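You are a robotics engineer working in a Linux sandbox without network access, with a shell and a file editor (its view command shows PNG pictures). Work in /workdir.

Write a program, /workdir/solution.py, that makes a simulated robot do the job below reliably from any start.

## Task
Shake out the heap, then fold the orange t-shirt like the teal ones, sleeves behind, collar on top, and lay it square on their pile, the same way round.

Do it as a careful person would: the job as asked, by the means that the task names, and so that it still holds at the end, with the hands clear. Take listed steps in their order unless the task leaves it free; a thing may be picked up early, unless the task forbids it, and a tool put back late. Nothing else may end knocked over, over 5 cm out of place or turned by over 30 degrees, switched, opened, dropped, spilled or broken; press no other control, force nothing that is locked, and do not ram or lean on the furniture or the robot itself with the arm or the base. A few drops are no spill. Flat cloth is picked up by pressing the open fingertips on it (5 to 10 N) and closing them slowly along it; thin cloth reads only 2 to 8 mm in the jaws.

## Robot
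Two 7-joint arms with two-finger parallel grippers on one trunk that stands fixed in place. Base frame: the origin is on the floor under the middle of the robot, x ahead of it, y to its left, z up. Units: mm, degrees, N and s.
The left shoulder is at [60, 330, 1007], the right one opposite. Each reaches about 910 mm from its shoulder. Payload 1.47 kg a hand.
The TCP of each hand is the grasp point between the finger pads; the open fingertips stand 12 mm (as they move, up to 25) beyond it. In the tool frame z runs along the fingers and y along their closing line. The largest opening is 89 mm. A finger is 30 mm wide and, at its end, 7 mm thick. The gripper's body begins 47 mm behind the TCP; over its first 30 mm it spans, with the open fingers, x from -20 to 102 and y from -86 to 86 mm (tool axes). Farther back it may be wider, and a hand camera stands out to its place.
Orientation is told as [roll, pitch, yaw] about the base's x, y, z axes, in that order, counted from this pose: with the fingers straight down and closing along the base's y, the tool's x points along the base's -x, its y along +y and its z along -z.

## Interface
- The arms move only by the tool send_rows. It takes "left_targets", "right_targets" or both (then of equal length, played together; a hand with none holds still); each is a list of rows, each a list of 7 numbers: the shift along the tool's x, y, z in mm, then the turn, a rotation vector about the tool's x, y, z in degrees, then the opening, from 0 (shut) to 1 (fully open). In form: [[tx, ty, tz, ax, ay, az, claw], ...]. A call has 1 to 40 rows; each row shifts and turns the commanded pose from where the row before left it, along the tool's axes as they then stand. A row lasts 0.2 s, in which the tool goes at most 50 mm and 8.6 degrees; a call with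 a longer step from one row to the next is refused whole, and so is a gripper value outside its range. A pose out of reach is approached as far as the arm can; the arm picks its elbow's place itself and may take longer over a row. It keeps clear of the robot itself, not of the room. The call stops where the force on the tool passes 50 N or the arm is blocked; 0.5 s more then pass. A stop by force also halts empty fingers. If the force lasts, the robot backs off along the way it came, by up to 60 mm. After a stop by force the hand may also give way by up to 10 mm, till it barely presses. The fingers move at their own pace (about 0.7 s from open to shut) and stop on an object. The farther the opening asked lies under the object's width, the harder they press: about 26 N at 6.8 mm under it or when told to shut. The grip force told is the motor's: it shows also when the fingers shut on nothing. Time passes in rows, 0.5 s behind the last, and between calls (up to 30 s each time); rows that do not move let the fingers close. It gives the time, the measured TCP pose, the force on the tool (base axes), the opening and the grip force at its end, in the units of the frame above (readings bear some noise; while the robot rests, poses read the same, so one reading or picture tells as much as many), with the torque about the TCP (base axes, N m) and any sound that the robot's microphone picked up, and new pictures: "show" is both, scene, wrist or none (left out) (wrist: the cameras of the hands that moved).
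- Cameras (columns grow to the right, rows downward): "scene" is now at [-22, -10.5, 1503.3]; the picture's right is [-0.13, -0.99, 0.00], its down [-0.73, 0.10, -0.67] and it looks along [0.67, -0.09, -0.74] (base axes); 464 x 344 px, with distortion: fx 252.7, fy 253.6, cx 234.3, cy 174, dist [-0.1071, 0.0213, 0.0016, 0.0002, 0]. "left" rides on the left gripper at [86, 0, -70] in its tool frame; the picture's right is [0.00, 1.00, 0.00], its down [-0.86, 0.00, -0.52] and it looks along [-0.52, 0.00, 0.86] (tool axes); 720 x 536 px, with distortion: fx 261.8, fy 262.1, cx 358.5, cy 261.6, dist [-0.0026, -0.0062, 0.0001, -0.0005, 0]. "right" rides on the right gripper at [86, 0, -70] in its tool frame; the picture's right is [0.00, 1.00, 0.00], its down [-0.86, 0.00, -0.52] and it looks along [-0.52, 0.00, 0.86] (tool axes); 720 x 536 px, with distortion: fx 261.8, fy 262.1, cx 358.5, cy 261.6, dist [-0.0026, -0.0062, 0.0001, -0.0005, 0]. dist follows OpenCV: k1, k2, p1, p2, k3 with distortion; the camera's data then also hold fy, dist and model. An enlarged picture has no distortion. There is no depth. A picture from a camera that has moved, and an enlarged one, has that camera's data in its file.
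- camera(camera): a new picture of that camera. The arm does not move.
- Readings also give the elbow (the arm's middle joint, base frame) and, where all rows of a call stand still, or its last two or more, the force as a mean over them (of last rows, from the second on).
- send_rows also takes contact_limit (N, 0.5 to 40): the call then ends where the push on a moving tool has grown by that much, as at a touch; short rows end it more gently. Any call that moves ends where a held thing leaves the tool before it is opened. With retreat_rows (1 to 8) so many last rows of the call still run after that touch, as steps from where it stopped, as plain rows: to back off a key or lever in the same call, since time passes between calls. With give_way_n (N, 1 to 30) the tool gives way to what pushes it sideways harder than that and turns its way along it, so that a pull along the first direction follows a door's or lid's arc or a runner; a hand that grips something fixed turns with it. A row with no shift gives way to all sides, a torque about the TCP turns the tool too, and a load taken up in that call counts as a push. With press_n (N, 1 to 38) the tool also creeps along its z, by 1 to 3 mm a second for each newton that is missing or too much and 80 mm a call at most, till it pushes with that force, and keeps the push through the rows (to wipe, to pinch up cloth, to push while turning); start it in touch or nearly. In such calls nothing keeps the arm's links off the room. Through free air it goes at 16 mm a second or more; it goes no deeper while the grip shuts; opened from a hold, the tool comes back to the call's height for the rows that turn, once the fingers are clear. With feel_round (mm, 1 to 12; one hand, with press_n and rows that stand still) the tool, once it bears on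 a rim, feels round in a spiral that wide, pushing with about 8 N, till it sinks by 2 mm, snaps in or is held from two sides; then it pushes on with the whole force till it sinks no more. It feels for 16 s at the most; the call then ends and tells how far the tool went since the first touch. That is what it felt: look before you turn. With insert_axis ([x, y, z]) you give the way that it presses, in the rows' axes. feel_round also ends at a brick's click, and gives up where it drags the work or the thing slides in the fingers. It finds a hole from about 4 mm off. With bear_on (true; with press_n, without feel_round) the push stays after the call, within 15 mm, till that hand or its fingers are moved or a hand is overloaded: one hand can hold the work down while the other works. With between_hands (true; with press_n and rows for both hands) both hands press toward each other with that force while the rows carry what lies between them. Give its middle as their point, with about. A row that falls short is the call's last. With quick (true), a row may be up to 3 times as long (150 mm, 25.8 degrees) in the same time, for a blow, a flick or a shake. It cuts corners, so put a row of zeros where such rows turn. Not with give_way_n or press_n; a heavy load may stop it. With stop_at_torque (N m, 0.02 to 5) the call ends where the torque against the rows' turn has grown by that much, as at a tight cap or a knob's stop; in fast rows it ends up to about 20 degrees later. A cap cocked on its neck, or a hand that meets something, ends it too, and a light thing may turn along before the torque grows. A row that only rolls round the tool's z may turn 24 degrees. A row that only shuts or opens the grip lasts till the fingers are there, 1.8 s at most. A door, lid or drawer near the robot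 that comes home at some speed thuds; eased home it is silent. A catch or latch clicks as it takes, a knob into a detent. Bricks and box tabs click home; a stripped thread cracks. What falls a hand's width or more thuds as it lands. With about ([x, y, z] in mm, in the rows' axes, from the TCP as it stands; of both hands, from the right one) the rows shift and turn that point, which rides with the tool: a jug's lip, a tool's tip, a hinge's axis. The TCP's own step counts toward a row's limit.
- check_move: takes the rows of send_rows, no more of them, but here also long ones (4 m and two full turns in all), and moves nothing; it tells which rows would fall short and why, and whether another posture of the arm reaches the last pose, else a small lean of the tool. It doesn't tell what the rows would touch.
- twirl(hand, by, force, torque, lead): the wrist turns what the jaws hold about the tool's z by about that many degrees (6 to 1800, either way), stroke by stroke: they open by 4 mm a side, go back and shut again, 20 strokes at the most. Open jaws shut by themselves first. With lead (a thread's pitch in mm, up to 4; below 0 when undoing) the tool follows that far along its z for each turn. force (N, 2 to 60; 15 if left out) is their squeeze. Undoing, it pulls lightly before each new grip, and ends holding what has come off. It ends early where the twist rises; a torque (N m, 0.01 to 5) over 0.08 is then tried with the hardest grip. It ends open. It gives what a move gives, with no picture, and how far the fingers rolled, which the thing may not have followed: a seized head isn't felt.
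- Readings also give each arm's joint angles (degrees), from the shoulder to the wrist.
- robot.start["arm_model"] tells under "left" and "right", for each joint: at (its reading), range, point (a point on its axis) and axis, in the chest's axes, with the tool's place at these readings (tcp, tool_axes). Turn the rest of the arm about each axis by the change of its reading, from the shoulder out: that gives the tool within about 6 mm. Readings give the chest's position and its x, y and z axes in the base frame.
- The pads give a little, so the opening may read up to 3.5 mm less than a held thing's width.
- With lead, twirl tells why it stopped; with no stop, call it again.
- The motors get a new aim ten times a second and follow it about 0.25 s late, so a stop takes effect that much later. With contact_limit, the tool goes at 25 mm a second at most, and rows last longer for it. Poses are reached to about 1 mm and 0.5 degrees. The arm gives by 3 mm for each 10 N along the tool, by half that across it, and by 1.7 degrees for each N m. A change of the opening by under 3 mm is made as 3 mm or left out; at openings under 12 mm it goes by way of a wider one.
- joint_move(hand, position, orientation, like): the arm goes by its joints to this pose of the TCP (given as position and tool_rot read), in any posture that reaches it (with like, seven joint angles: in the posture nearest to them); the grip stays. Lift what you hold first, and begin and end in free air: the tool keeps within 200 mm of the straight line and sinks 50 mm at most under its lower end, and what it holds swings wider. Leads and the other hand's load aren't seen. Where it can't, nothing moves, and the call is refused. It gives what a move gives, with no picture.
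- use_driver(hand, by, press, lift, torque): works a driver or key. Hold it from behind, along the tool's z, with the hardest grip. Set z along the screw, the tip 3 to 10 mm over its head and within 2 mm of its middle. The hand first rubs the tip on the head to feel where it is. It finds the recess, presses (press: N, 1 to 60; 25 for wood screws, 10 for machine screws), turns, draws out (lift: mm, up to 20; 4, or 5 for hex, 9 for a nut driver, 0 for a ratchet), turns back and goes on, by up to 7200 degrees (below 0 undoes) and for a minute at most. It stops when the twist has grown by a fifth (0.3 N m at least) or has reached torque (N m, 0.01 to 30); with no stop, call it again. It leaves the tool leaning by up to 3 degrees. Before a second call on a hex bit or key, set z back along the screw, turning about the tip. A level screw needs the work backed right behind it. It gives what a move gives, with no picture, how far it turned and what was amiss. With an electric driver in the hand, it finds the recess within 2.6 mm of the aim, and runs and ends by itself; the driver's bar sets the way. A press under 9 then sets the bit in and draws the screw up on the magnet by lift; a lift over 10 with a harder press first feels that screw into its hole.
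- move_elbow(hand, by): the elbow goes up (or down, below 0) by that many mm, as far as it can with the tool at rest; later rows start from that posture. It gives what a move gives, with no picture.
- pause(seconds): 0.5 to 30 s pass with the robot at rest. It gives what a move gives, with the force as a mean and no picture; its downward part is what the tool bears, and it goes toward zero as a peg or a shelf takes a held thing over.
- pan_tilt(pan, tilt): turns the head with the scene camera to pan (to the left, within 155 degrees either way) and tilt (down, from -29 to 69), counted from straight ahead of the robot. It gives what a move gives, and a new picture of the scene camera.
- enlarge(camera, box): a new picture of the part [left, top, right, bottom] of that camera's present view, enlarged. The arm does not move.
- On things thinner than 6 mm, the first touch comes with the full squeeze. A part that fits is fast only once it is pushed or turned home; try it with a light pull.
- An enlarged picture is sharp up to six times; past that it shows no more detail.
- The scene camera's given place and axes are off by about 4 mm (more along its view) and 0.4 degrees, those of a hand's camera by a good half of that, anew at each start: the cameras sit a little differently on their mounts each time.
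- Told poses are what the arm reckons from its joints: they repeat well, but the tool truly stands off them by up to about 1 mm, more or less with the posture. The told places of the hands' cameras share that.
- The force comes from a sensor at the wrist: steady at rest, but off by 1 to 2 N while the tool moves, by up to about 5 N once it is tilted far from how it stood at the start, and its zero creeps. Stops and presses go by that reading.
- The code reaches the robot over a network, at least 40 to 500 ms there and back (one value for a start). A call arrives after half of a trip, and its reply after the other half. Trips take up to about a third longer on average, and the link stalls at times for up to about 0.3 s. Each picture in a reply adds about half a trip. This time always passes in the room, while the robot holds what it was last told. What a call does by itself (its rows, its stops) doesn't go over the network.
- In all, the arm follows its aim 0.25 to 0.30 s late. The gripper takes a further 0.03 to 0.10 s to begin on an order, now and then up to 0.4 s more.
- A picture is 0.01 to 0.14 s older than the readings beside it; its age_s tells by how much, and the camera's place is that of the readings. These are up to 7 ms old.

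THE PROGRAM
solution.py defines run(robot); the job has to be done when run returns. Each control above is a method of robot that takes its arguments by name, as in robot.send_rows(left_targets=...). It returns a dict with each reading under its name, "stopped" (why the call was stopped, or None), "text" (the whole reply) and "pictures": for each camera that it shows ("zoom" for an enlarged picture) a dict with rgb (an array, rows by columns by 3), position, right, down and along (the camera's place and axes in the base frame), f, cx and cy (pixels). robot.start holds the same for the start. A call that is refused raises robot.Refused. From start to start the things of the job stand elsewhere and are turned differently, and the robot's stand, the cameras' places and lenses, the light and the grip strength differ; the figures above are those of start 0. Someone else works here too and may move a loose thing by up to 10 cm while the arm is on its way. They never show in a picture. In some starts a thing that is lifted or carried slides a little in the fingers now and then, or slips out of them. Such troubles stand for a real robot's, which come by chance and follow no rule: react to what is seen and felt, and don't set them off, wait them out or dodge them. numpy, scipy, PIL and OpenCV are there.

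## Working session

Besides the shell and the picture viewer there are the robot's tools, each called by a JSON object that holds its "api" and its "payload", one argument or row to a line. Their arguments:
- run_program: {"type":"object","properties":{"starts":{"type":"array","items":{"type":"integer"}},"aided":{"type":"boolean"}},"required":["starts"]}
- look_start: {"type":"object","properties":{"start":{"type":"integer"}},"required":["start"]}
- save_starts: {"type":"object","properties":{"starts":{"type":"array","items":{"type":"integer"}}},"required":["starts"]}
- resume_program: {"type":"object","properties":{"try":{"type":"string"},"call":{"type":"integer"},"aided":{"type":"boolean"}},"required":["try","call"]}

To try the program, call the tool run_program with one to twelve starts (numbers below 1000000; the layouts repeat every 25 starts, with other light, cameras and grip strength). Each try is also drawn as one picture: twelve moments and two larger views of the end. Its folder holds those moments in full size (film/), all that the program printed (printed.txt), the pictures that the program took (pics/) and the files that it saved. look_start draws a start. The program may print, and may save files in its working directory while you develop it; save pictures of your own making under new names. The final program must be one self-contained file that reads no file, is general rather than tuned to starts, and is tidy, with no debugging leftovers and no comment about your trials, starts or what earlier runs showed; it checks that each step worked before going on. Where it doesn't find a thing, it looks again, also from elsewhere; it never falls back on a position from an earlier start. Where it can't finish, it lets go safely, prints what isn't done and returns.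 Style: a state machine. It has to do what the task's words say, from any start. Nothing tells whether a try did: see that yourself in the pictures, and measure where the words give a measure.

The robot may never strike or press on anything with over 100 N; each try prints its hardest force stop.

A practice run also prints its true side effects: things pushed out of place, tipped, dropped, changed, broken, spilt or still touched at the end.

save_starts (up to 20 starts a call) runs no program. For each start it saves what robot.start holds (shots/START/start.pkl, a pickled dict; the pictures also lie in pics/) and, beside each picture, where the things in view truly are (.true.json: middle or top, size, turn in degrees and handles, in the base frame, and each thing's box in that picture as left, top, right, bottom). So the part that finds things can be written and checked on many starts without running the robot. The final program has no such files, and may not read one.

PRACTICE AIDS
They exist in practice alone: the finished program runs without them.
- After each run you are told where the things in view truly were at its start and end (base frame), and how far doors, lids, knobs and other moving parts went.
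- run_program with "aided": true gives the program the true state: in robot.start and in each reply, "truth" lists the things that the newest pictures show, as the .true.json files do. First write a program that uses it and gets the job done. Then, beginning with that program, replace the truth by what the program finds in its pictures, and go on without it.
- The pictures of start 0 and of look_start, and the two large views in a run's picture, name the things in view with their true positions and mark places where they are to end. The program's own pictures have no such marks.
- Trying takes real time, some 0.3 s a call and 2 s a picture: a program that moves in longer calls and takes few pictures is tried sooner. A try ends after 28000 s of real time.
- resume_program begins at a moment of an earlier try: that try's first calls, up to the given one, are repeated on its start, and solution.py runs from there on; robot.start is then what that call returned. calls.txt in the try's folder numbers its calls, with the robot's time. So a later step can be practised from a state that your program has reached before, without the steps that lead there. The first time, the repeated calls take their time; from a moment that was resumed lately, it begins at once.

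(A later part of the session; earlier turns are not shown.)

```bash
cd /workdir; sed -n 1,520p dev/core.py
```

```text
"""Shake out the orange t-shirt, fold it like the teal ones and lay it on their pile.

The cloth is limp, so every step holds it taut between both hands:
  shake_out  lifts the heap by two far ends, shakes it and draws it out on the table
  spread     does the same by the hem corners: the shirt then lies front up, collar away
  tuck       lifts one side along its fold line and lays it back with the sleeve behind
  stack      lifts the strip at its middle, so that it hangs in half, and lays it on the pile
A look from above follows each step and decides the next. Units: mm, degrees, base frame.
"""
from collections import Counter, namedtuple

import cv2
import numpy as np
from scipy import ndimage
from scipy.spatial.distance import cdist
from scipy.spatial.transform import Rotation

# The robot.
SIDE = {'left': 1, 'right': -1}
OTHER = {'left': 'right', 'right': 'left'}
POSTURE = [10, 18, 2, 100, 0, 60, 12]   # joint angles of a parked arm
SHOULDER = {hand: np.array([60.0, 330.0 * side, 1007.0]) for hand, side in SIDE.items()}
TIP = 25.0              # fingertips beyond the TCP
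HAND_LENGTH = 272.0     # wrist joint to fingertips
WRIST_OFFSET = 76.0
ARM_LENGTH = 630.0      # shoulder to wrist joint, nearly straight
FULL_REACH = 908.0      # shoulder to fingertips, with some freedom left to turn the hand
FARTHEST_PINCH = 870
EMPTY = 0.7             # shut jaws read less than this without cloth

# The shirt.
BODY_WIDTH = 320.0
HEM_GRIP = 295.0        # between the hands, when they hold the hem's corners
HANG_LENGTH = 410.0     # from the pinched hem down to the collar
PRINT_RADIUS = 54.0
PRINT_TO_COLLAR = 165.0
PRINT_TO_HEM = 265.0

# The handling.
PRESS = 7.0             # newtons on the cloth while pinching
PARK_HEIGHT = 180.0
HANG_X = 620.0
HANG_HEIGHT = 460.0
HEM_INSET = 20.0        # the hem is let go this far from the table's edge
HEM_BITE = 6.0
TAUT = 1.8
HEM_LEAN = 10.0
HEM_SWEEP = 32.0
RIGHT_LIMIT = -240.0    # low hands stay this side of it
FOLD_SPREAD = 9.0       # a fold settles this far outside the line it was pinched on
FOLD_ROLL = 6.0         # and the first one this much farther, when the second is drawn out
TUCK_CLAW = 0.35
NEAR_LEAN = 37.0
TUCK_PATH = ((10, 22, 9, 15), (62, 69, 18, 30), (122, 130, 18, 30), (122, 130, 18, 30), (60, 62, 18, 22),
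             (18, 40, 18, 20), (-8, 20, 14, 16), (-18, 7, 6, 10))       # inward, up, pull, step
TUCK_SWEEP = 20.0
STACK_CLAW = 0.6
STACK_PRESS = 7.0
STACK_BITE = 19.0
STACK_INSET = 11.0
STACK_LEAN = 8.0
STACK_ROLL = 20.0
STACK_EXTRA = 10.0
STACK_PULL = 6.0
STACK_SHORT = 15.0      # the hanging packet reaches this far beyond the leaning fingers
SWING = 2.0
LEAD = 0.4
SINK = 9.0
LAY_LEAN = 35.0
TOLERANCE = 22.0

# Top views cover this part of the room, at one pixel a millimetre.
CORNER = np.array([330, -560])
EXTENT = (700, 1180)

MOST_TRIES = {'survey': 4, 'shake_out': 14, 'spread': 14, 'tuck': 14, 'stack': 6, 'relay': 3, 'recover': 16}


class Trouble(Exception):
    """A step did not go as planned."""


# ---------------------------------------------------------------------------- poses

def unit(angle):
    return np.array([np.cos(np.radians(angle)), np.sin(np.radians(angle))])


def bearing(vector):
    return float(np.degrees(np.arctan2(vector[1], vector[0])))


def across(vector):
    return np.array([-vector[1], vector[0]])


def wrapped(angle, low=-180.0, period=360.0):
    return (angle - low) % period + low


def pose(xy, z, lean=(0, 0), spin=0.0, claw=0.0):
    """Fingertip place, lean of the fingers from straight down, spin and opening.

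    At spin 0 the jaws close along y and the hand's camera is on the far side.
    """
    return np.array([xy[0], xy[1], z, lean[0], lean[1], spin, claw], float)


def shifted(p, by=(0, 0), up=0.0, lean=(0, 0), claw=None):
    return pose(p[:2] + by, p[2] + up, p[3:5] + lean, p[5], p[6] if claw is None else claw)


def axes(p):
    turn = Rotation.from_rotvec([p[4], -p[3], 0], degrees=True) * Rotation.from_euler('z', p[5], degrees=True)
    return turn.as_matrix() @ np.diag([1.0, -1, -1])


def angle_between(a, b):
    return np.degrees(Rotation.from_matrix(a.T @ b).magnitude())


def clearance(p, claw=None):
    """Height of the fingertips' middle above their lowest corner."""
    tool = axes(p)
    return 15 * abs(tool[2, 0]) + (44.5 * (p[6] if claw is None else claw) + 7) * abs(tool[2, 1])


def arm_span(hand, p):
    """Distance from shoulder to wrist that a pose needs."""
    along = axes(p)[:, 2]
    wrist = p[:3] - HAND_LENGTH * along - SHOULDER[hand]
    ahead = wrist @ along
    return np.hypot(ahead, np.sqrt(max(wrist @ wrist - ahead ** 2, 0)) - WRIST_OFFSET)


def first_in_reach(hand, poses, limit=ARM_LENGTH):
    nearest = None
    for p in poses:
        span = arm_span(hand, p)
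        if span <= limit:
            return p
        if nearest is None or span < nearest[0]:
            nearest = span, p
    return nearest[1]


def in_reach(hand, p, way=None, limit=ARM_LENGTH):
    """The pose, with the fingers leaning outward as far as the arm needs."""
    if way is None:
        way = unit(0.6 * bearing(p[:2] - SHOULDER[hand][:2]))
    return first_in_reach(hand, (shifted(p, lean=k * way) for k in range(80)), limit)


def pointing(hand, tip, along, line):
    """A pose with the fingers as near to `along`, and the pinched pleat to `line`, as reach allows."""
    outward = (tip - SHOULDER[hand]) / np.linalg.norm(tip - SHOULDER[hand])

    def blend(share):
        way = (1 - share) * along + share * outward
        lean = unit(bearing(way)) * np.degrees(np.arctan2(np.hypot(way[0], way[1]), -way[2]))
        tool = axes(pose(tip, tip[2], lean))
        return pose(tip, tip[2], lean, bearing([line @ tool[:, 0], -line @ tool[:, 1]]))

    return first_in_reach(hand, map(blend, np.arange(0, 1, 0.02)))


def touching(hand, xy, z, spin, claw, lean=(0, 0)):
    """The pose in which both open fingertips rest on a level surface, either side of xy."""
    way = unit(spin) * np.sign(unit(spin) @ (xy - SHOULDER[hand][:2]))
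    p = in_reach(hand, pose(xy, z + 45, lean, spin, claw), way, ARM_LENGTH - 8)
    tool = axes(p)
    p[:2] += 13 * tool[:2, 0] * np.clip(tool[2, 0] * 4, -1, 1)
    p = in_reach(hand, p, way)
    p[2] = z + clearance(p)
    return p


def abreast(centre, half, z, spins, angle=90.0, lean=(0, 0)):
    """Poses of both hands, `half` either side of a centre; the left one lies toward `angle`."""
    return {hand: in_reach(hand, pose(centre + side * half * unit(angle), z, lean, spins[hand] + angle - 90),
                           limit=ARM_LENGTH - 18)
            for hand, side in SIDE.items()}


# ---------------------------------------------------------------------------- vision

def project(picture, places):
    """Pixel columns and rows of places in the room; negative where the lens does not reach."""
    offset = np.float32(places) - np.float32(picture['position'])
    depth = np.maximum(offset @ np.float32(picture['along']), 1)
    x, y = (offset @ np.float32(picture[axis]) / depth for axis in ('right', 'down'))
    k1, k2, p1, p2, k3 = map(float, picture.get('dist', [0] * 5))
    r = np.minimum(x * x + y * y, 3.5)
    gain = 1 + r * (k1 + r * (k2 + r * k3))
    column = picture['f'] * (x * gain + 2 * p1 * x * y + p2 * (r + 2 * x * x)) + picture['cx']
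    row = picture.get('fy', picture['f']) * (y * gain + p1 * (r + 2 * y * y) + 2 * p2 * x * y) + picture['cy']
    return np.float32(np.where(r < 3.5, column, -9)), np.float32(np.where(r < 3.5, row, -9))


def redraw(pictures, places):
    """Colours of a grid of places; later pictures cover earlier ones, the unseen stays black."""
    rgb = np.zeros(places.shape, np.uint8)
    for picture in pictures:
        column, row = project(picture, places)
        height, width = picture['rgb'].shape[:2]
        seen = (column > 1) & (column < width - 2) & (row > 1) & (row < height - 2)
        rgb[seen] = cv2.remap(np.ascontiguousarray(picture['rgb']), column, row, cv2.INTER_LINEAR)[seen]
    return rgb


def hues(rgb):
    """Log ratios of red to green and of green to blue, which shade hardly changes."""
    level = np.log(cv2.GaussianBlur(np.float32(rgb), (0, 0), 1.2) + 4)
    return level[..., 0] - level[..., 1], level[..., 1] - level[..., 2]


def detail(rgb):
    level = np.log(np.float32(rgb).sum(2) + 12)
    return cv2.GaussianBlur(level, (0, 0), 1.1) - cv2.GaussianBlur(level, (0, 0), 4)


def disc(radius):
    return cv2.getStructuringElement(cv2.MORPH_ELLIPSE, (2 * radius + 1,) * 2)


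def opened(mask, radius):
    return cv2.morphologyEx(np.uint8(mask), cv2.MORPH_OPEN, disc(radius)) > 0


def eroded(mask, radius):
    return cv2.erode(np.uint8(mask), disc(radius)) > 0


def largest_patch(mask, gap):
    mask = cv2.morphologyEx(np.uint8(opened(mask, 2)), cv2.MORPH_CLOSE, disc(gap))
    count, labels, stats, _ = cv2.connectedComponentsWithStats(mask)
    if count < 2:
        return mask > 0
    return ndimage.binary_fill_holes(labels == 1 + np.argmax(stats[1:, cv2.CC_STAT_AREA]))


def points(mask):
    return np.argwhere(mask) + np.float64(CORNER)


def outline(mask):
    contours = cv2.findContours(np.uint8(mask), cv2.RETR_EXTERNAL, cv2.CHAIN_APPROX_NONE)[0]
    return max(contours, key=len)[:, 0, ::-1] + np.float64(CORNER)


def rim_of(mask):
    """The smoothed outline in steps of 2 mm, and its inward normals."""
    rim = ndimage.gaussian_filter1d(outline(mask), 3, axis=0, mode='wrap')
    way = np.r_[0, np.cumsum(np.linalg.norm(np.diff(rim, axis=0), axis=1))]
    rim = np.stack([np.interp(np.arange(0, way[-1], 2), way, column) for column in rim.T], 1)
    heading = ndimage.gaussian_filter1d(rim, 5, axis=0, order=1, mode='wrap')
    return rim, across(heading.T).T / np.linalg.norm(heading, axis=1)[:, None]


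def values_at(image, xy):
    """Values of a top view at an array of places."""
    index = np.float32(np.asarray(xy) - CORNER)
    return ndimage.map_coordinates(np.float32(image), np.moveaxis(index, -1, 0), order=1)


class View:
    """Pictures of one camera as seen from straight above a level plane, with masks by colour."""

    def __init__(self, pictures, z, gap=7):
        x, y = np.indices(EXTENT) + CORNER[:, None, None]
        self.picture = pictures[0]
        self.rgb = redraw(pictures, np.dstack([x, y, np.full(EXTENT, z)]))
        red, yellow = hues(self.rgb)
        lit = self.rgb.max(2) > 28
        brown = lit & (red > 0.05) & (red < 0.55) & (yellow > 0.15)
        if brown.sum() < 2000:
            raise Trouble('the table is not in view')
        self.wood_red = np.median(red[brown])
        red, yellow = red - self.wood_red, yellow - np.median(yellow[brown])
        self.orange = lit & (red > 0.22) & (yellow > -0.1)
        self.teal = lit & (red < -0.55)
        self.wood = lit & (abs(red) < 0.15) & (abs(yellow) < 0.18)
        self.grey = lit & (yellow < -0.18) & ~self.teal
        self.shirt = largest_patch(self.orange, gap)
        self.print = largest_patch(self.shirt & lit & ~self.orange, 6)


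class Frame(namedtuple('Frame', 'origin along')):
    """Coordinates on the table: u runs along a shirt toward its collar, v to the left of that."""

    def at(self, u, v):
        return self.origin + np.multiply.outer(u, self.along) + np.multiply.outer(v, across(self.along))

    def sample(self, mask, us, vs):
        return values_at(mask, self.at(*np.meshgrid(us, vs, indexing='ij')))

    def sides(self, mask, us):
        """Lowest and highest v of the mask at each u."""
        vs = np.arange(-280.0, 281)
        return self.limits(self.sample(mask, us, vs) > 0.5, vs)

    def ends(self, mask, vs):
        """Lowest and highest u of the mask at each v."""
        us = np.arange(-350.0, 501)
        return self.limits(self.sample(mask, us, vs).T > 0.5, us)

    @staticmethod
    def limits(lines, steps):
        hit = lines.any(1)
        return np.where(hit, steps[lines.argmax(1)], 0), np.where(hit, steps[::-1][lines[:, ::-1].argmax(1)], 0)

    def centred(self, mask, us):
        """The frame, moved onto the line midway between the mask's sides."""
        low, high = self.sides(mask, us)
        even = abs(high - low - np.median(high - low)) < 10
        if even.sum() < 8:
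            return self
        slope, offset = np.polyfit(us[even], (low + high)[even] / 2, 1)
        return Frame(self.at(0, offset), unit(bearing(self.along) + np.degrees(np.arctan(slope))))


Pile = namedtuple('Pile', 'frame length width')
Hem = namedtuple('Hem', 'corners inward')
Hanging = namedtuple('Hanging', 'depth middle print_seen')


def surface_height(first, second, mask, heights):
    """The height at which the masked texture of a top view agrees best between two pictures."""
    xy = points(mask)
    xy = xy[::len(xy) // 20000 + 1]
    if len(xy) < 1000:
        raise Trouble('too little is in view to tell its height')
    textures = [(picture, np.clip(detail(picture['rgb']), -0.06, 0.06)) for picture in (first, second)]

    def agreement(z):
        places = np.c_[xy, np.full(len(xy), z)][None]
        a, b = (cv2.remap(texture, *project(picture, places), cv2.INTER_LINEAR)[0] for picture, texture in textures)
        return a @ b / np.sqrt((a @ a) * (b @ b) + 1e-9)

    return float(max(heights, key=agreement))


def find_pile(view, collar_way=None):
    """The teal pile. Its collar shows as the strongest texture, unless its rough way is given."""
    mask = largest_patch(view.teal, 4)
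    if mask.sum() < 15000:
        return None
    centre, _, angle = cv2.minAreaRect(np.float32(outline(mask)))
    if collar_way is None:
        inner = eroded(mask, 12)
        texture = cv2.GaussianBlur(abs(detail(view.rgb)) * inner, (0, 0), 4)
        collar_way = points(texture > np.percentile(texture[inner], 90)).mean(0) - centre
    along = max((unit(angle + 90 * k) for k in range(4)), key=lambda way: way @ collar_way)
    us = np.arange(-80.0, 71, 5)
    frame = Frame(np.array(centre), along).centred(mask, us)
    low, high = frame.sides(mask, us)
    near, far = frame.ends(mask, np.arange(-70.0, 71, 2))
    near, far = np.median(near), far.max()
    return Pile(Frame(frame.at((near + far) / 2, 0), frame.along), far - near, np.percentile(high - low, 80))


def find_hem(view, expected):
    """Places to pinch at the ends of a straight edge that a single stitch line runs along; else None."""
    rim, inward = rim_of(view.shirt)
    depths = np.arange(-2.0, 30)
    level = values_at(np.log(np.float32(view.rgb).sum(2) + 12), rim + depths[:, None, None] * inward)
    level = ndimage.gaussian_filter(level, (0.6, 2.5), mode=('nearest', 'wrap'))
    dip = np.min([np.roll(level, k, 0) for k in (-6, -5, -4, -3, 3, 4)], 0) - level
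    weight = np.interp(depths, (3, 4, 9, 19, 23), (0, 0.5, 1, 1, 0))
    stitch = (np.clip((dip - 0.03) / 0.05, 0, 1) * weight[:, None]).max(0)
    before, after = rim - np.roll(rim, 9, 0), np.roll(rim, -9, 0) - rim
    bend = wrapped(np.degrees(np.arctan2(*after.T[::-1]) - np.arctan2(*before.T[::-1])))
    corner = np.clip(bend / 75, -0.3, 1) + bend / 2000
    total = np.cumsum(np.r_[0, np.tile(stitch - np.maximum(-bend - 20, 0) / 6, 2)])
    first, count = np.meshgrid(np.arange(len(rim)), np.arange(120, 171), indexing='ij')
    last = (first + count) % len(rim)
    chord = np.linalg.norm(rim[last] - rim[first], axis=2)
    score = ((total[first + count] - total[first]) / 155 + 0.2 * (corner[first] + corner[last])
             - 1.5 * (1 - chord / (2 * count)) - np.maximum(chord - BODY_WIDTH + 4, 0) / 100)
    if expected is not None:
        score += 0.35 * (np.linalg.norm((rim[first] + rim[last]) / 2 - expected, axis=2) < 55)
    best = np.unravel_index(score.argmax(), score.shape)
    if score[best] < 0.78:
        return None
    first, last = first[best], last[best]
    way = unit(bearing(across(rim[last] - rim[first])))
    return Hem([rim[index % len(rim)] + HEM_BITE * way for index in (first + 8, last - 8)], way)


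def find_front(view, along, folded_width):
    """The middle line of a shirt lying front up, roughly `along`, with its origin at the print; else None."""
    if view.print.sum() < 0.7 * np.pi * PRINT_RADIUS ** 2:
        return None
    centre = points(view.print).mean(0)
    frame = Frame(centre, along)
    vs, us = np.arange(25.0, 71), np.arange(-230.0, -110, 10)
    for _ in range(3):
        necks = []
        for side in (1, -1):
            far = frame.ends(view.shirt, side * vs)[1]
            necks.append(frame.at(far.max(), side * vs[far > far.max() - 2].mean()))
        collar, waist = np.mean(necks, 0), centre
        if abs(np.linalg.norm(collar - centre) - PRINT_TO_COLLAR) > 25:
            return None
        edges = np.median(frame.sides(view.shirt, us), axis=1)
        if edges[1] - edges[0] > 0.7 * folded_width:
            halves = np.where(abs(edges) > (BODY_WIDTH + folded_width) / 4, BODY_WIDTH, folded_width) / 2
            waist = frame.at(us.mean(), np.mean(edges - halves * (-1, 1)))
        along = unit(bearing(collar - waist))
        frame = Frame(collar + along * ((centre - collar) @ along), along)
    return frame


def find_ends(view, allowed, side):
    """Places to pinch at the outline's two farthest points, or at its far point and one side's near corner."""
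    rim = outline(view.shirt)[::2]
    rim = rim[values_at(allowed, rim) > 0.5]
    if len(rim) < 10:
        raise Trouble('no edge of the shirt can be reached')
    if side is None:
        distances = cdist(rim, rim)
        ends = rim[list(np.unravel_index(distances.argmax(), distances.shape))]
    else:
        far = rim[rim[:, 0].argmax()]
        side = side or np.sign(rim[:, 1].min() + rim[:, 1].max() - 2 * far[1])
        ends = far, rim[(rim @ (-0.6, side)).argmax()]
    cloth = points(view.shirt)
    return [cloth[np.linalg.norm(cloth - end, axis=1) < 32].mean(0) for end in ends]


def find_hanging(picture, table, hands):
    """What the head sees of the shirt below the hands, whose middle is given."""
    below, y = np.mgrid[0:int(hands[2] - table):2, -300:300:2]
    places = np.dstack([np.full(y.shape, hands[0] + 10), hands[1] + y, hands[2] - below])
    orange = hues(redraw([picture], places))[0] - View([picture], table).wood_red > 0.33
    cloth = largest_patch(orange, 2)
    if cloth.sum() < 3000:
        raise Trouble('no shirt hangs from the hands')
    body = cloth & (below > 120)
    front = (cloth & ~orange)[np.hypot(below - PRINT_TO_HEM + 15, y) < PRINT_RADIUS + 30]
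    return Hanging(np.percentile(below[cloth], 99), y[body].mean() if body.any() else 0.0, front.mean() > 0.1)


# ---------------------------------------------------------------------------- motion

class Arms:
    """Moves the hands through poses and keeps watch on what they hold."""

    def __init__(self, robot):
        self.robot = robot
        self.reading = robot.start
        self.aim = {}
        self.holding = {}       # hand: the pose in which it pinched

    def rotation(self, hand):
        turn = Rotation.from_euler('xyz', self.reading[hand + '_tool_rot'], degrees=True)
        return turn.as_matrix() @ np.diag([-1.0, 1, -1])

    def tip(self, hand):
        return self.reading[hand + '_position'] + TIP * self.rotation(hand)[:, 2]

    def poses(self, hands=SIDE):
        return {hand: np.r_[self.tip(hand), self.aim[hand][3:]] for hand in hands}

    def half_gap(self):
        return np.linalg.norm(self.tip('left') - self.tip('right')) / 2

    def park(self, z, hands=SIDE):
        """Takes the arms by their joints into the posture that every step starts from, elbows up and in."""
        places = {hand: np.array([600.0, 220 * SIDE[hand], z]) for hand in hands}
        waiting = sorted(hands, key=lambda hand: -np.linalg.norm(places[hand] - self.tip(OTHER[hand])))
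        for hand in waiting:
            try:
                self.reading = self.robot.joint_move(hand=hand, position=list(places[hand] + (0, 0, TIP)),
                                                     orientation=[0, 0, 180], like=POSTURE)
            except self.robot.Refused:
                if waiting.count(hand) > 1:
                    raise
                waiting.append(hand)
                continue
            self.aim[hand] = pose(places[hand], z, claw=0.4)
            if self.reading['stopped']:
                raise Trouble(self.reading['stopped'])

    def plan(self, legs):
        """Cuts legs into rows of poses. A leg maps hands to poses and may name a 'step' or 'rows'."""
        current = self.poses([hand for hand in SIDE if any(hand in leg for leg in legs)])
        path = []
        for leg in legs:
            goal = {hand: in_reach(hand, leg[hand]) if hand in leg else p for hand, p in current.items()}
            count = leg.get('rows', 1)
            for hand in goal:
                change = goal[hand] - current[hand]
                lean, spin = np.hypot(change[3], change[4]), abs(change[5])
                length = np.linalg.norm(change[:3]) + TIP * np.radians(lean)
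                turn = 1.03 * np.hypot(lean, spin) + 0.3 * min(lean, spin)
                count = max(count, int(np.ceil(length / leg.get('step', 48))), int(np.ceil(turn / 8.3)))
            for share in np.arange(1, count + 1) / count:
                path.append({hand: in_reach(hand, p + share * (goal[hand] - p), limit=ARM_LENGTH + 6)
                             for hand, p in current.items()})
            current = goal
        return path

    def rows(self, hand, poses, speed):
        place, tool = np.array(self.reading[hand + '_position'], float), self.rotation(hand)
        if angle_between(tool, axes(self.aim[hand])) < 1:
            tool = axes(self.aim[hand])
        rows = []
        for p in poses:
            shift = tool.T @ (p[:3] - TIP * axes(p)[:, 2] - place)
            turn = Rotation.from_matrix(tool.T @ axes(p)).as_rotvec(degrees=True)
            shift *= min(1, 49.8 * speed / (np.linalg.norm(shift) + 1e-9))
            turn *= min(1, 8.55 * speed / (np.linalg.norm(turn) + 1e-9))
            rows.append([*map(float, shift), *map(float, turn), float(np.clip(p[6], 0, 1))])
            place, tool = place + tool @ shift, tool @ Rotation.from_rotvec(turn, degrees=True).as_matrix()
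        return rows

    def miss(self, row):
        return max(np.linalg.norm(p[:3] - self.tip(hand)) + 2 * angle_between(self.rotation(hand), axes(p))
                   for hand, p in row.items())
```

```bash
cd /workdir; sed -n 520,1000p dev/core.py
```

```text
                   for hand, p in row.items())

    def move(self, *legs, show='none', **options):
        """Plays the legs; a row that falls short is skipped, a few times. Returns the pictures."""
        path = self.plan(legs)
        for _ in range(5 + len(path) // 40):
            part = path[:40]
            targets = {hand + '_targets': self.rows(hand, [row[hand] for row in part], 3 if 'quick' in options else 1)
                       for hand in part[0]}
            self.reading = self.robot.send_rows(**targets, show=show, **options)
            misses = [self.miss(row) for row in part]
            last = len(part) - 1 if misses[-1] < 12 and not self.reading['stopped'] else int(np.argmin(misses))
            self.aim.update(part[last])
            path = path[last + 1:]
            self.check_grips()
            if self.reading['stopped'] and 'contact_limit' not in options:
                raise Trouble(self.reading['stopped'])
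            if self.reading['stopped'] or not path:
                return self.reading['pictures']
        raise Trouble('the arms cannot go that way')

    def check_grips(self):
        empty = [hand for hand in self.holding if self.reading[hand + '_opening'] < EMPTY]
        for hand in empty:
            del self.holding[hand]
        if empty:
            raise Trouble('no cloth in the %s hand' % ' and '.join(empty))

    def pinch(self, grips, drifts, press):
        """Presses the open fingertips on the cloth and closes them, drifting along the closing line."""
        self.move(*({hand: shifted(p, up=up) for hand, p in grips.items()} | {'rows': rows}
                    for up, rows in ((20, 1), (8, 2))))
        resting = {hand: self.reading[hand + '_ft_force'][2] for hand in grips}
        for _ in range(8):
            rows = {hand + '_targets': [[0, 0, 0, 0, 0, 0, float(p[6])]] * 3 for hand, p in grips.items()}
            self.reading = self.robot.send_rows(**rows, press_n=press)
            if all(self.reading[hand + '_ft_force'][2] > min(resting[hand], 0) + 0.4 * press for hand in grips):
                break
        else:
            raise Trouble('the fingers found nothing to press on')
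        rows = {}
        for hand, p in grips.items():
            claws = np.linspace(p[6], 0, round(p[6] / 0.075) + 1)[1:]
            step = axes(p).T @ np.r_[drifts[hand], 0] / len(claws)
            rows[hand + '_targets'] = [[*map(float, step), 0, 0, 0, float(claw)] for claw in claws]
            self.aim[hand] = shifted(p, claw=0)
        self.reading = self.robot.send_rows(**rows, press_n=press)
        self.holding.update(self.poses(grips))
        self.check_grips()

    def release(self, sweep, claw=0.3, sink=0.0):
        """Opens the holding hands and strokes the pinched edge down along `sweep` before they rise."""
        poses, self.holding = self.poses(self.holding), {}
        way = unit(bearing(sweep))
        self.move(*({hand: shifted(p, by, up, claw=claw) for hand, p in poses.items()} | pace
                    for by, up, pace in ((5 * way, 2, {'rows': 3}), (0.4 * sweep, 3 - sink, {'step': 10}),
                                         (sweep, 3 - sink, {'step': 10}), (sweep, 90, {}))))


# ---------------------------------------------------------------------------- the job

class Job:
    """The state machine: each state is a method that returns the next one."""

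    def __init__(self, robot):
        self.robot = robot
        self.arms = Arms(robot)
        self.tries = Counter()
        self.table = min(robot.start[hand + '_position'][2] for hand in SIDE) - 290    # until it is measured
        self.table_felt = False
        self.edge = self.lane = self.obstacles = None
        self.pile = self.pile_top = None
        self.view = self.hem = self.front = self.side = None
        self.hem_place = self.fresh_side = None
        self.shaken = self.turned = False
        self.spreads = 0
        self.tucks = Counter()
        self.missing = 'the shirt is not shaken out, folded or on the pile'

    def run(self):
        state = self.survey
        while state:
            name = state.__name__
            self.tries[name] += 1
            if self.tries[name] > MOST_TRIES.get(name, np.inf):
                state = self.give_up
                continue
            try:
                state = state()
            except (Trouble, self.robot.Refused) as trouble:
                print('%s: %s' % (name, trouble))
                state = self.recover if self.pile else self.survey

    # -- states

    def survey(self):
        """Finds the table, the pile and a free lane to work in, from two viewpoints."""
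        self.arms.park(self.table + 215)
        aside = 90 * (self.tries['survey'] - 1)
        overview = self.pictures_from((610, 50 + aside), 410, 18)
        rough = View(overview, self.table)
        teal = largest_patch(rough.teal, 4)
        if teal.sum() < 15000:
            raise Trouble('the teal pile is not in view')
        closeup = self.pictures_from(0.92 * points(teal).mean(0) + 0.08 * overview[0]['position'][:2] - (40, 0), 290, 18)
        bare = eroded(rough.wood & View(closeup, self.table).wood, 15)
        self.table = surface_height(overview[0], closeup[0], bare, self.table + np.arange(-100, 100, 2))
        top = eroded(largest_patch(View(closeup, self.table + 40).teal, 4), 12)
        self.pile_top = surface_height(overview[0], closeup[0], top, self.table + np.arange(5, 150)) + 4
        self.view = View(overview, self.table + 3)
        self.map_table()
        self.pile = find_pile(View(closeup, self.pile_top - 15))
        if not self.pile:
            raise Trouble('the teal pile is not in view')
        return self.shake_out if self.view.shirt.sum() > 8000 else self.look

    def look(self):
        """Looks at the shirt from above and chooses what it needs next."""
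        self.arms.park(self.table + PARK_HEIGHT)
        for aside in (0, 200, -120):
            self.view = View(self.pictures_from((610, 50 + aside), 410, 18), self.table + 3)
            if self.view.shirt.sum() > 8000:
                break
        else:
            print('The orange shirt is nowhere on the table.')
            return self.give_up
        if not self.shaken:
            return self.shake_out
        self.front = find_front(self.view, unit(0), self.pile.width)
        if self.front and self.lies_ready():
            self.spreads = 0
            return self.choose_fold()
        self.tucks.clear()
        self.hem, self.hem_place = find_hem(self.view, self.hem_place), None
        if self.hem and self.spreads < 4:
            return self.spread
        return self.shake_out

    def shake_out(self):
        """Takes two ends of the heap, shakes it and draws it out, so that the hem comes to show."""
        allowed = ~cv2.dilate(np.uint8(self.obstacles), disc(30)).astype(bool)
        allowed[:int(self.edge) + 8 - CORNER[0]] = allowed[FARTHEST_PINCH - CORNER[0]:] = False
        far, other = find_ends(self.view, allowed, self.fresh_side)
        fresh = 0 if self.fresh_side is None else np.sign(far[1] - other[1])
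        self.fresh_side, self.turned, self.spreads = None, False, 0
        self.take_ends(dict(zip(SIDE, sorted((far, other), key=lambda end: -end[1]))))
        if not self.table_felt:
            felt = min(p[2] - clearance(p) for p in self.arms.holding.values()) - 3
            error = float(np.clip(felt - self.table, -25, 15))
            self.table, self.pile_top, self.table_felt = self.table + error, self.pile_top + error, True
        spins = dict.fromkeys(SIDE, 0)
        half, hanging = self.lift_and_shake(spins)
        self.shaken = True
        self.missing = 'the shirt is shaken out, but not folded or on the pile'
        self.draw_out(half, spins, hanging, self.edge + 30, 8)
        self.fresh_side = fresh
        return self.look

    def spread(self):
        """Hangs the shirt from its hem corners and lays it flat, or turns it if its front faces the robot."""
        corners, inward = np.maximum(self.hem.corners, (self.edge + 12, -np.inf)), self.hem.inward
        right, left = sorted(corners, key=lambda corner: -corner[0] if self.turned else corner[1])
        spin = wrapped(bearing(inward) + 90, -60, 180)
        self.fresh_side, self.turned, self.spreads = None, False, self.spreads + 1
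        self.take({hand: touching(hand, corner, self.surface(corner), spin, 0.35, self.lean_past(corner, other))
                   for hand, corner, other in (('left', left, right), ('right', right, left))}, drift=15 * inward)
        spins = dict.fromkeys(SIDE, 90 * np.sign(spin + wrapped(90 - bearing(left - right))))
        half, hanging = self.lift_and_shake(spins)
        if abs(2 * half - HEM_GRIP) > 35 or hanging.depth < HANG_LENGTH - 45:
            print('spread: the shirt does not hang from both hem corners')
            self.draw_out(half, spins, hanging, self.edge + 30, 8)
            self.fresh_side, self.spreads = 0, self.spreads + 1
        elif hanging.print_seen:
            self.turn(half, spins)
        else:
            self.draw_out(half, spins, Hanging(HANG_LENGTH, 0, False), self.edge + HEM_INSET, HEM_SWEEP)
            self.hem_place = np.array([self.edge, self.lane])
        return self.look

    def tuck(self):
        """Peels one side up along its fold line and lays it back on top of the hanging sleeve."""
        front, side, shirt = self.front, self.side, self.view.shirt
        out = side * across(front.along)
        far, near = ('left', 'right')[::side]
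        line = side * (self.pile.width / 2 - FOLD_SPREAD - (0 if self.tucks[-side] else FOLD_ROLL))
        hem, shoulder = (np.median(end) for end in front.ends(shirt, line - side * np.arange(15.0)))
        low_end = front.at(hem + 17, line)
        low_end += front.along * max(0, self.edge + 14 - low_end[0])
        spin = bearing(front.along)
        self.take({far: touching(far, front.at(shoulder - 24, line) + 3 * out, self.table, spin, TUCK_CLAW),
                   near: touching(near, low_end + 3 * out, self.table, spin, TUCK_CLAW, NEAR_LEAN * front.along)},
                  drift=-7 * out)
        held = self.arms.poses()
        self.tucks[side] += 1
        self.arms.move(*({hand: shifted(p, front.along * pull * (0.5 if hand == far else -0.5) - out * inward, up)
                          for hand, p in held.items()} | {'step': step}
                         for inward, up, pull, step in TUCK_PATH))
        self.arms.release(TUCK_SWEEP * out)
        return self.look

    def stack(self):
        """Lifts the strip at the line that halves it and lays the hanging packet on the pile."""
        front, shirt = self.front, self.view.shirt
        length = self.pile.length + STACK_EXTRA
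        self.take_fold(front, shirt, front.ends(shirt, np.arange(-70.0, 71, 2))[1].max() - length - 4, self.table)
        held = self.arms.poses()
        self.missing = 'the shirt is not folded on the pile'
        self.arms.move(*({hand: shifted(p, front.along * ahead + across(front.along) * SIDE[hand] * STACK_PULL / 2, up,
                                        -across(front.along) * SIDE[hand] * (STACK_ROLL - STACK_LEAN) * min(up / 140, 1))
                          for hand, p in held.items()} | {'step': 30}
                         for ahead, up in ((10, 35), (60, 140), (100, 240), (60, self.pile_top - self.table + 280))))
        self.lay_on_pile()
        return self.inspect

    def inspect(self):
        """Measures the packet against the pile."""
        frame, length, width = self.pile
        self.arms.park(self.table + PARK_HEIGHT, ['right'])
        self.view = view = View(self.pictures_from(frame.origin - (40, 0), 290, 18), self.pile_top + 12, gap=35)
        low, high = frame.sides(view.shirt, np.arange(-0.4 * length, 0.33 * length, 4))
        near, far = frame.ends(view.shirt, np.arange(-0.37 * width, 0.37 * width, 4))
        errors = np.r_[low + width / 2, high - width / 2, near + length / 2, far.max() - length / 2]
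        self.front = front = find_front(view, frame.along, width)
        if front and abs(errors).max() < TOLERANCE and front.along @ frame.along > np.cos(np.radians(12)):
            print('The shirt lies folded on the pile, within %.0f mm of its edges.' % abs(errors).max())
            return self.finish
        self.missing = 'the shirt is not square on the pile (%.0f mm off)' % abs(errors).max()
        return self.give_up

    def recover(self):
        """Puts down what is still held: where it was pinched, or drawn out along the lane."""
        arms = self.arms
        poses = arms.poses()
        free = {hand: shifted(p, up=max(0, self.surface(p[:2]) + 65 - p[2]), claw=0.4)
                for hand, p in poses.items() if hand not in arms.holding}
        if free:
            arms.move(free)
            arms.park(self.table + PARK_HEIGHT, free)
        if any(np.linalg.norm(poses[hand][:3] - p[:3]) > 210 for hand, p in arms.holding.items()):
            half = min(arms.half_gap(), 200) * (len(arms.holding) - 1)
            high = self.table + HANG_HEIGHT + 40
            arms.move({hand: shifted(poses[hand], up=max(0, high - 100 - poses[hand][2])) for hand in arms.holding},
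                      *({hand: pose((x, self.lane + SIDE[hand] * half), z, spin=poses[hand][5]) for hand in arms.holding}
                        | {'step': 38} for x, z in ((HANG_X, high), (850, high - 30), (self.edge + 40, self.table + 15))))
            self.fresh_side = None
        elif arms.holding:
            arms.move({hand: shifted(p, up=8) for hand, p in arms.holding.items()} | {'step': 25})
        if arms.holding:
            arms.release(-8 * unit(0), claw=0.45)
        return self.look

    def give_up(self):
        """Lets go and reports what is left undone."""
        print('Not done: %s.' % self.missing)
        self.arms.holding = {}
        try:
            self.arms.move({hand: shifted(p, up=2, claw=0.6) for hand, p in self.arms.poses(self.arms.aim).items()})
            self.finish()
        except (Trouble, self.robot.Refused) as trouble:
            print('The hands could not be drawn back: %s' % trouble)

    def finish(self):
        self.arms.move({hand: shifted(p, up=max(0, self.table + 160 - p[2]))
                        for hand, p in self.arms.poses(self.arms.aim).items()})

    # -- seeing

    def pictures_from(self, xy, height, lean):
        """A wide and an enlarged picture from the left hand."""
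        wide = self.arms.move({'left': pose(xy, self.table + height, (lean, 0), claw=1)}, show='wrist')['left']
        return [wide, self.robot.enlarge(camera='left', box=[130, 0, 590, 342])['pictures']['zoom']]

    def map_table(self):
        """Finds the table's near edge, what stands on it, and the middle of the free lane."""
        view = self.view
        top = opened(view.wood | view.shirt, 8)[:, -150 - CORNER[1]:150 - CORNER[1]]
        self.edge = float(np.median(top.argmax(0)) + CORNER[0])
        self.obstacles = opened(view.grey & ~view.shirt, 5)
        self.obstacles[:int(self.edge) + 200 - CORNER[0]] = False
        taken = points(self.obstacles | opened(view.teal, 5))
        taken = taken[taken[:, 0] < self.edge + 470, 1]
        self.lane = float(np.clip((taken[taken > 0].min(initial=300) + taken[taken < 0].max(initial=-300)) / 2, 0, 10))

    def surface(self, xy):
        """Height of what lies under a place: the pile or the table."""
        frame, length, width = self.pile
        offset = xy - frame.origin
        on_pile = abs(offset @ frame.along) < length / 2 + 15 and abs(offset @ across(frame.along)) < width / 2 + 15
        return self.pile_top if on_pile else self.table

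    def clear_spin(self, hand, xy):
        """The spin that keeps the hand's knuckles and camera off the things that stand around."""
        body = np.array([(x, y) for x in (-20, 20) for y in (-72, 72)] + [(x, y) for x in (60, 105) for y in (-25, 25)])
        spins = [-SIDE[hand] * spin for spin in (0, 30, 60, 90)]
        return min(spins, key=lambda spin: values_at(self.obstacles, Frame(xy, unit(spin)).at(*body.T)).sum())

    @staticmethod
    def lean_past(place, other):
        """The nearer of two hands in line leans its wrist back, away from the other arm."""
        return (NEAR_LEAN, 0) if other[0] - place[0] > 200 else (0, 0)

    def lies_ready(self):
        """Whether the shirt lies at full length, in the lane, collar away from the robot."""
        front = self.front
        hem = np.median(front.ends(self.view.shirt, np.arange(-60.0, 61, 5))[0])
        low, high = front.sides(self.view.shirt, np.arange(hem + 40, -40, 10))
        widths = [np.median(edge * side) > 130 or self.tucks[side] for side, edge in ((-1, low), (1, high))]
        return (abs(hem + PRINT_TO_HEM) < 35 and all(widths) and abs(bearing(front.along)) < 10
                and abs(front.origin[1] - self.lane) < 50 and abs(front.origin[0] - PRINT_TO_HEM - self.edge) < 45)

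    def choose_fold(self):
        edges = self.front.sides(self.view.shirt, np.arange(20 - PRINT_TO_HEM, PRINT_TO_COLLAR, 4))
        for self.side, edge in zip((-1, 1), edges):
            if (edge * self.side).max() > self.pile.width / 2 + 16 and self.tucks[self.side] < 2:
                return self.tuck
        return self.stack

    def still_there(self, picture, xy):
        """Whether a hand's camera sees the cloth round xy as the last look did."""
        view = View([picture], self.table + 3)
        around = xy + np.mgrid[-45:46:3, -45:46:3].reshape(2, -1).T
        known = values_at(view.orange | view.wood, around) > 0.9
        changed = abs(values_at(view.orange, around) - values_at(self.view.orange, around)) > 0.5
        return known.mean() < 0.25 or changed[known].mean() < 0.25

    # -- handling

    def take(self, grips, drift=None, hover=65, press=PRESS):
        """Hovers over the grips, makes sure the cloth has not been moved, and pinches it."""
        above = {hand: shifted(p, up=hover) for hand, p in grips.items()}
        legs = [above]
        if len(grips) == 2:
            gap = grips['left'][:2] - grips['right'][:2]
            near = 'left' if gap[0] < 0 else 'right'
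            if abs(gap[0]) > abs(gap[1]):
                legs.insert(0, above | {near: shifted(above[near], (100, 190 * SIDE[near]), 50, -above[near][3:5])})
            elif gap[1] < 240:
                legs.insert(0, {hand: shifted(p, (0, 60 * SIDE[hand]), 30) for hand, p in above.items()})
        pictures = self.arms.move(*legs, show='wrist')
        if not all(self.still_there(pictures[hand], p[:2]) for hand, p in grips.items()):
            raise Trouble('the shirt has been moved')
        self.arms.pinch(grips, {hand: 7 * SIDE[hand] * -across(unit(p[5])) if drift is None else drift
                                for hand, p in grips.items()}, press)

    def take_ends(self, ends):
        """Pinches two ends; if they lie too close for that, the first is drawn aside before the second."""
        doubt = 0 if self.table_felt else 12
        grips = {hand: touching(hand, end, self.surface(end) + doubt, self.clear_spin(hand, end), 0.42)
                 for hand, end in ends.items()}
        if ends['left'][1] - ends['right'][1] > 230:
            self.take(grips, hover=130)
            return
        first, second = ('right', 'left') if ends['left'][1] > 0 else ('left', 'right')
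        side = SIDE[first]
        self.arms.move({second: pose((540, side * min(side * ends[first][1] - 300, -210)), self.table + 200, claw=0.42)})
        self.take({first: grips[first]}, hover=130)
        held = self.arms.poses()[first]
        way = unit(side * np.clip(abs(bearing(ends[first] - ends[second])), 70, 110))
        place = np.maximum(ends[second] + 215 * way, (self.edge + 20, -np.inf))
        height = max(held[2], self.surface(place)) + 28
        self.arms.move({first: pose(held, height, held[3:5], held[5])}, {first: pose(place, height)})
        self.take({second: grips[second]}, hover=130)

    def take_fold(self, front, shirt, u, z):
        """Pinches a strip or packet near both its sides at u, with pleats that run across it."""
        edges = [np.median(edge) for edge in front.sides(shirt, u + np.arange(-5.0, 25))]
        self.take({hand: touching(hand, front.at(u, edges[side > 0] - STACK_INSET * side), z,
                                  bearing(front.along) + 90 * side, STACK_CLAW, -STACK_LEAN * side * across(front.along))
                   for hand, side in SIDE.items()}, drift=7 * front.along, hover=90, press=STACK_PRESS)

    def lift_and_shake(self, spins):
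        """Lifts the shirt clear, draws it taut and shakes it. Returns half the hands' gap and the sight."""
        arms = self.arms
        held = arms.poses()
        start, gap = (held['left'][:2] + held['right'][:2]) / 2, held['left'][:2] - held['right'][:2]
        centre, z = np.array([HANG_X, 0]), self.table + HANG_HEIGHT
        half, angle = max(0.45 * np.linalg.norm(gap), 105), wrapped(bearing(gap), -90)
        arms.move({hand: shifted(p, up=40) for hand, p in held.items()},
                  *(abreast(start + share * (centre - start), half, z - lower, spins, angle + share * (90 - angle))
                    for share, lower in ((0.2, 230), (0.6, 90), (1, 0))))
        arms.move({hand: shifted(p, (0, SIDE[hand] * (285 - half))) for hand, p in arms.poses().items()} | {'step': 5},
                  contact_limit=TAUT)
        half = arms.half_gap() - 1.5 * TAUT
        top = abreast(centre, half, z + 80, spins)
        bottom = {hand: shifted(p, up=-100) for hand, p in top.items()}
        arms.move(top)
        pictures = arms.move(*(leg | {'step': 140} for leg in (bottom, bottom, top, top, bottom, bottom)),
                             quick=True, show='scene')
        return half, find_hanging(pictures['scene'], self.table, np.r_[centre, z - 20])

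    def draw_out(self, half, spins, hanging, x_end, sweep):
        """Lowers the hanging shirt while drawing it toward the robot, and lets go at x_end, clear of the pile."""
        depth, y = np.clip(hanging.depth, 220, HANG_LENGTH), self.lane - np.clip(hanging.middle, -50, 50)
        frame, length, width = self.pile
        left = min(y + half, frame.at(np.array([-length, length]) / 2, -width / 2)[:, 1].min() - 40)
        right = max(left - 2 * half, RIGHT_LIMIT)
        y_end, half_end = (left + right) / 2, (left - right) / 2
        last = abreast(np.array([x_end, y_end]), half_end, self.table + 30, spins, lean=(HEM_LEAN, 0))
        for p in last.values():
            p[2] = self.table + 5 + clearance(p, 0.3)
        first = np.array([min(x_end + depth + 15, 895), y, self.table + depth + 15, half])
        legs = []
        for share in (0, 0, 1 / 3, 2 / 3, 1):
            x, y, z, half = first + share * (np.array([x_end + 35, y_end, last['left'][2] + 22, half_end]) - first)
            legs.append(abreast(np.array([x, y]), half, z, spins, lean=(HEM_LEAN * share, 0)) | {'step': 38 if share else 48})
        self.arms.move(*legs, last | {'step': 20})
        self.arms.release(-sweep * unit(0))

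    def turn(self, half, spins):
        """Lays the hem down a quarter turn round, so that the hands can swap corners and turn it on."""
        x = self.edge + 45 + half
        spins = dict.fromkeys(SIDE, 90)
        legs = [abreast(np.array([x, self.lane + y]), half, self.table + up, spins, angle, lean)
                for y, up, angle, lean in ((60, 390, 45, (0, 0)), (120, 220, 0, (15, 0)), (-15, 45, 0, (20, 0)),
                                           (-45, 30, 0, (20, 0)))]
        for p in legs[-1].values():
            p[2] = self.table + 5 + clearance(p, 0.3)
        self.arms.move(*legs[:2], legs[2] | {'step': 35}, legs[3] | {'step': 18})
        self.arms.release(HEM_SWEEP * unit(-90))
        self.turned, self.hem_place = True, np.array([x, self.lane - 65])

    def farthest_over_pile(self, half, z):
        """The farthest u over the pile to which the right hand can carry the packet."""
        us = np.arange(-200.0, 201)
        offsets = np.c_[self.pile.frame.at(us, -half), np.full(len(us), z)] - SHOULDER['right']
        return us[np.linalg.norm(offsets, axis=1) < FULL_REACH].max(initial=us[0])

    def over_pile(self, half, u, z, roll, lead=0.0):
        """Poses that hold the packet's fold across the pile at u, the left hand `lead` farther on."""
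        frame = self.pile.frame
        u = min(u, self.farthest_over_pile(half, z))
        ahead, left = np.r_[frame.along, 0], np.r_[across(frame.along), 0]
        along = Rotation.from_rotvec(-LAY_LEAN * left, degrees=True).apply((0, 0, -1))
        places = {'right': frame.at(u, -half), 'left': frame.at(u + lead, np.sqrt(4 * half ** 2 - lead ** 2) - half)}
        return {hand: pointing(hand, np.r_[places[hand], z],
                               *Rotation.from_rotvec(-side * roll * ahead, degrees=True).apply([along, side * left]))
                for hand, side in SIDE.items()}

    def lay_on_pile(self):
        """Touches the collar down at the pile's collar end and draws the fold back to its other end.

        Where the right arm does not reach that far, the collar is swung out over the rest of the way.
        """
        arms, half, length = self.arms, self.arms.half_gap(), self.pile.length
        high = self.pile_top + length + STACK_EXTRA - STACK_BITE
        lacking = max(0, length / 2 - STACK_SHORT - self.farthest_over_pile(half, high))
        first, last = length / 2 - STACK_SHORT - lacking, STACK_BITE - length / 2
        lead = LEAD * lacking
        ready = self.over_pile(half, first - 10 - SWING * lacking, high + 22, STACK_ROLL, lead)
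        arms.move(self.over_pile(half, -length / 2, high + 45, STACK_ROLL) | {'step': 30},
                  ready | {'step': 22}, ready | {'rows': 4})
        legs = [self.over_pile(half, first, high + 22, STACK_ROLL, lead) | {'rows': 2, 'step': 150}]
        top = high - 10 - min(lacking, 40) / 3
        for share, step in ((0, 60), (0.2, 25), (0.5, 22), (0.85, 20)):
            legs.append(self.over_pile(half, first + share * (last - first), top + share * (self.pile_top + 26 - top),
                                       STACK_ROLL + (STACK_LEAN - STACK_ROLL) * share ** 2, lead * (1 - share))
                        | {'step': step})
        arms.move(*legs, self.over_pile(half, last, self.pile_top + 17, STACK_LEAN) | {'step': 10}, quick=True)
        arms.release(-45 * self.pile.frame.along, claw=0.35, sink=SINK)


def run(robot):
    Job(robot).run()
```

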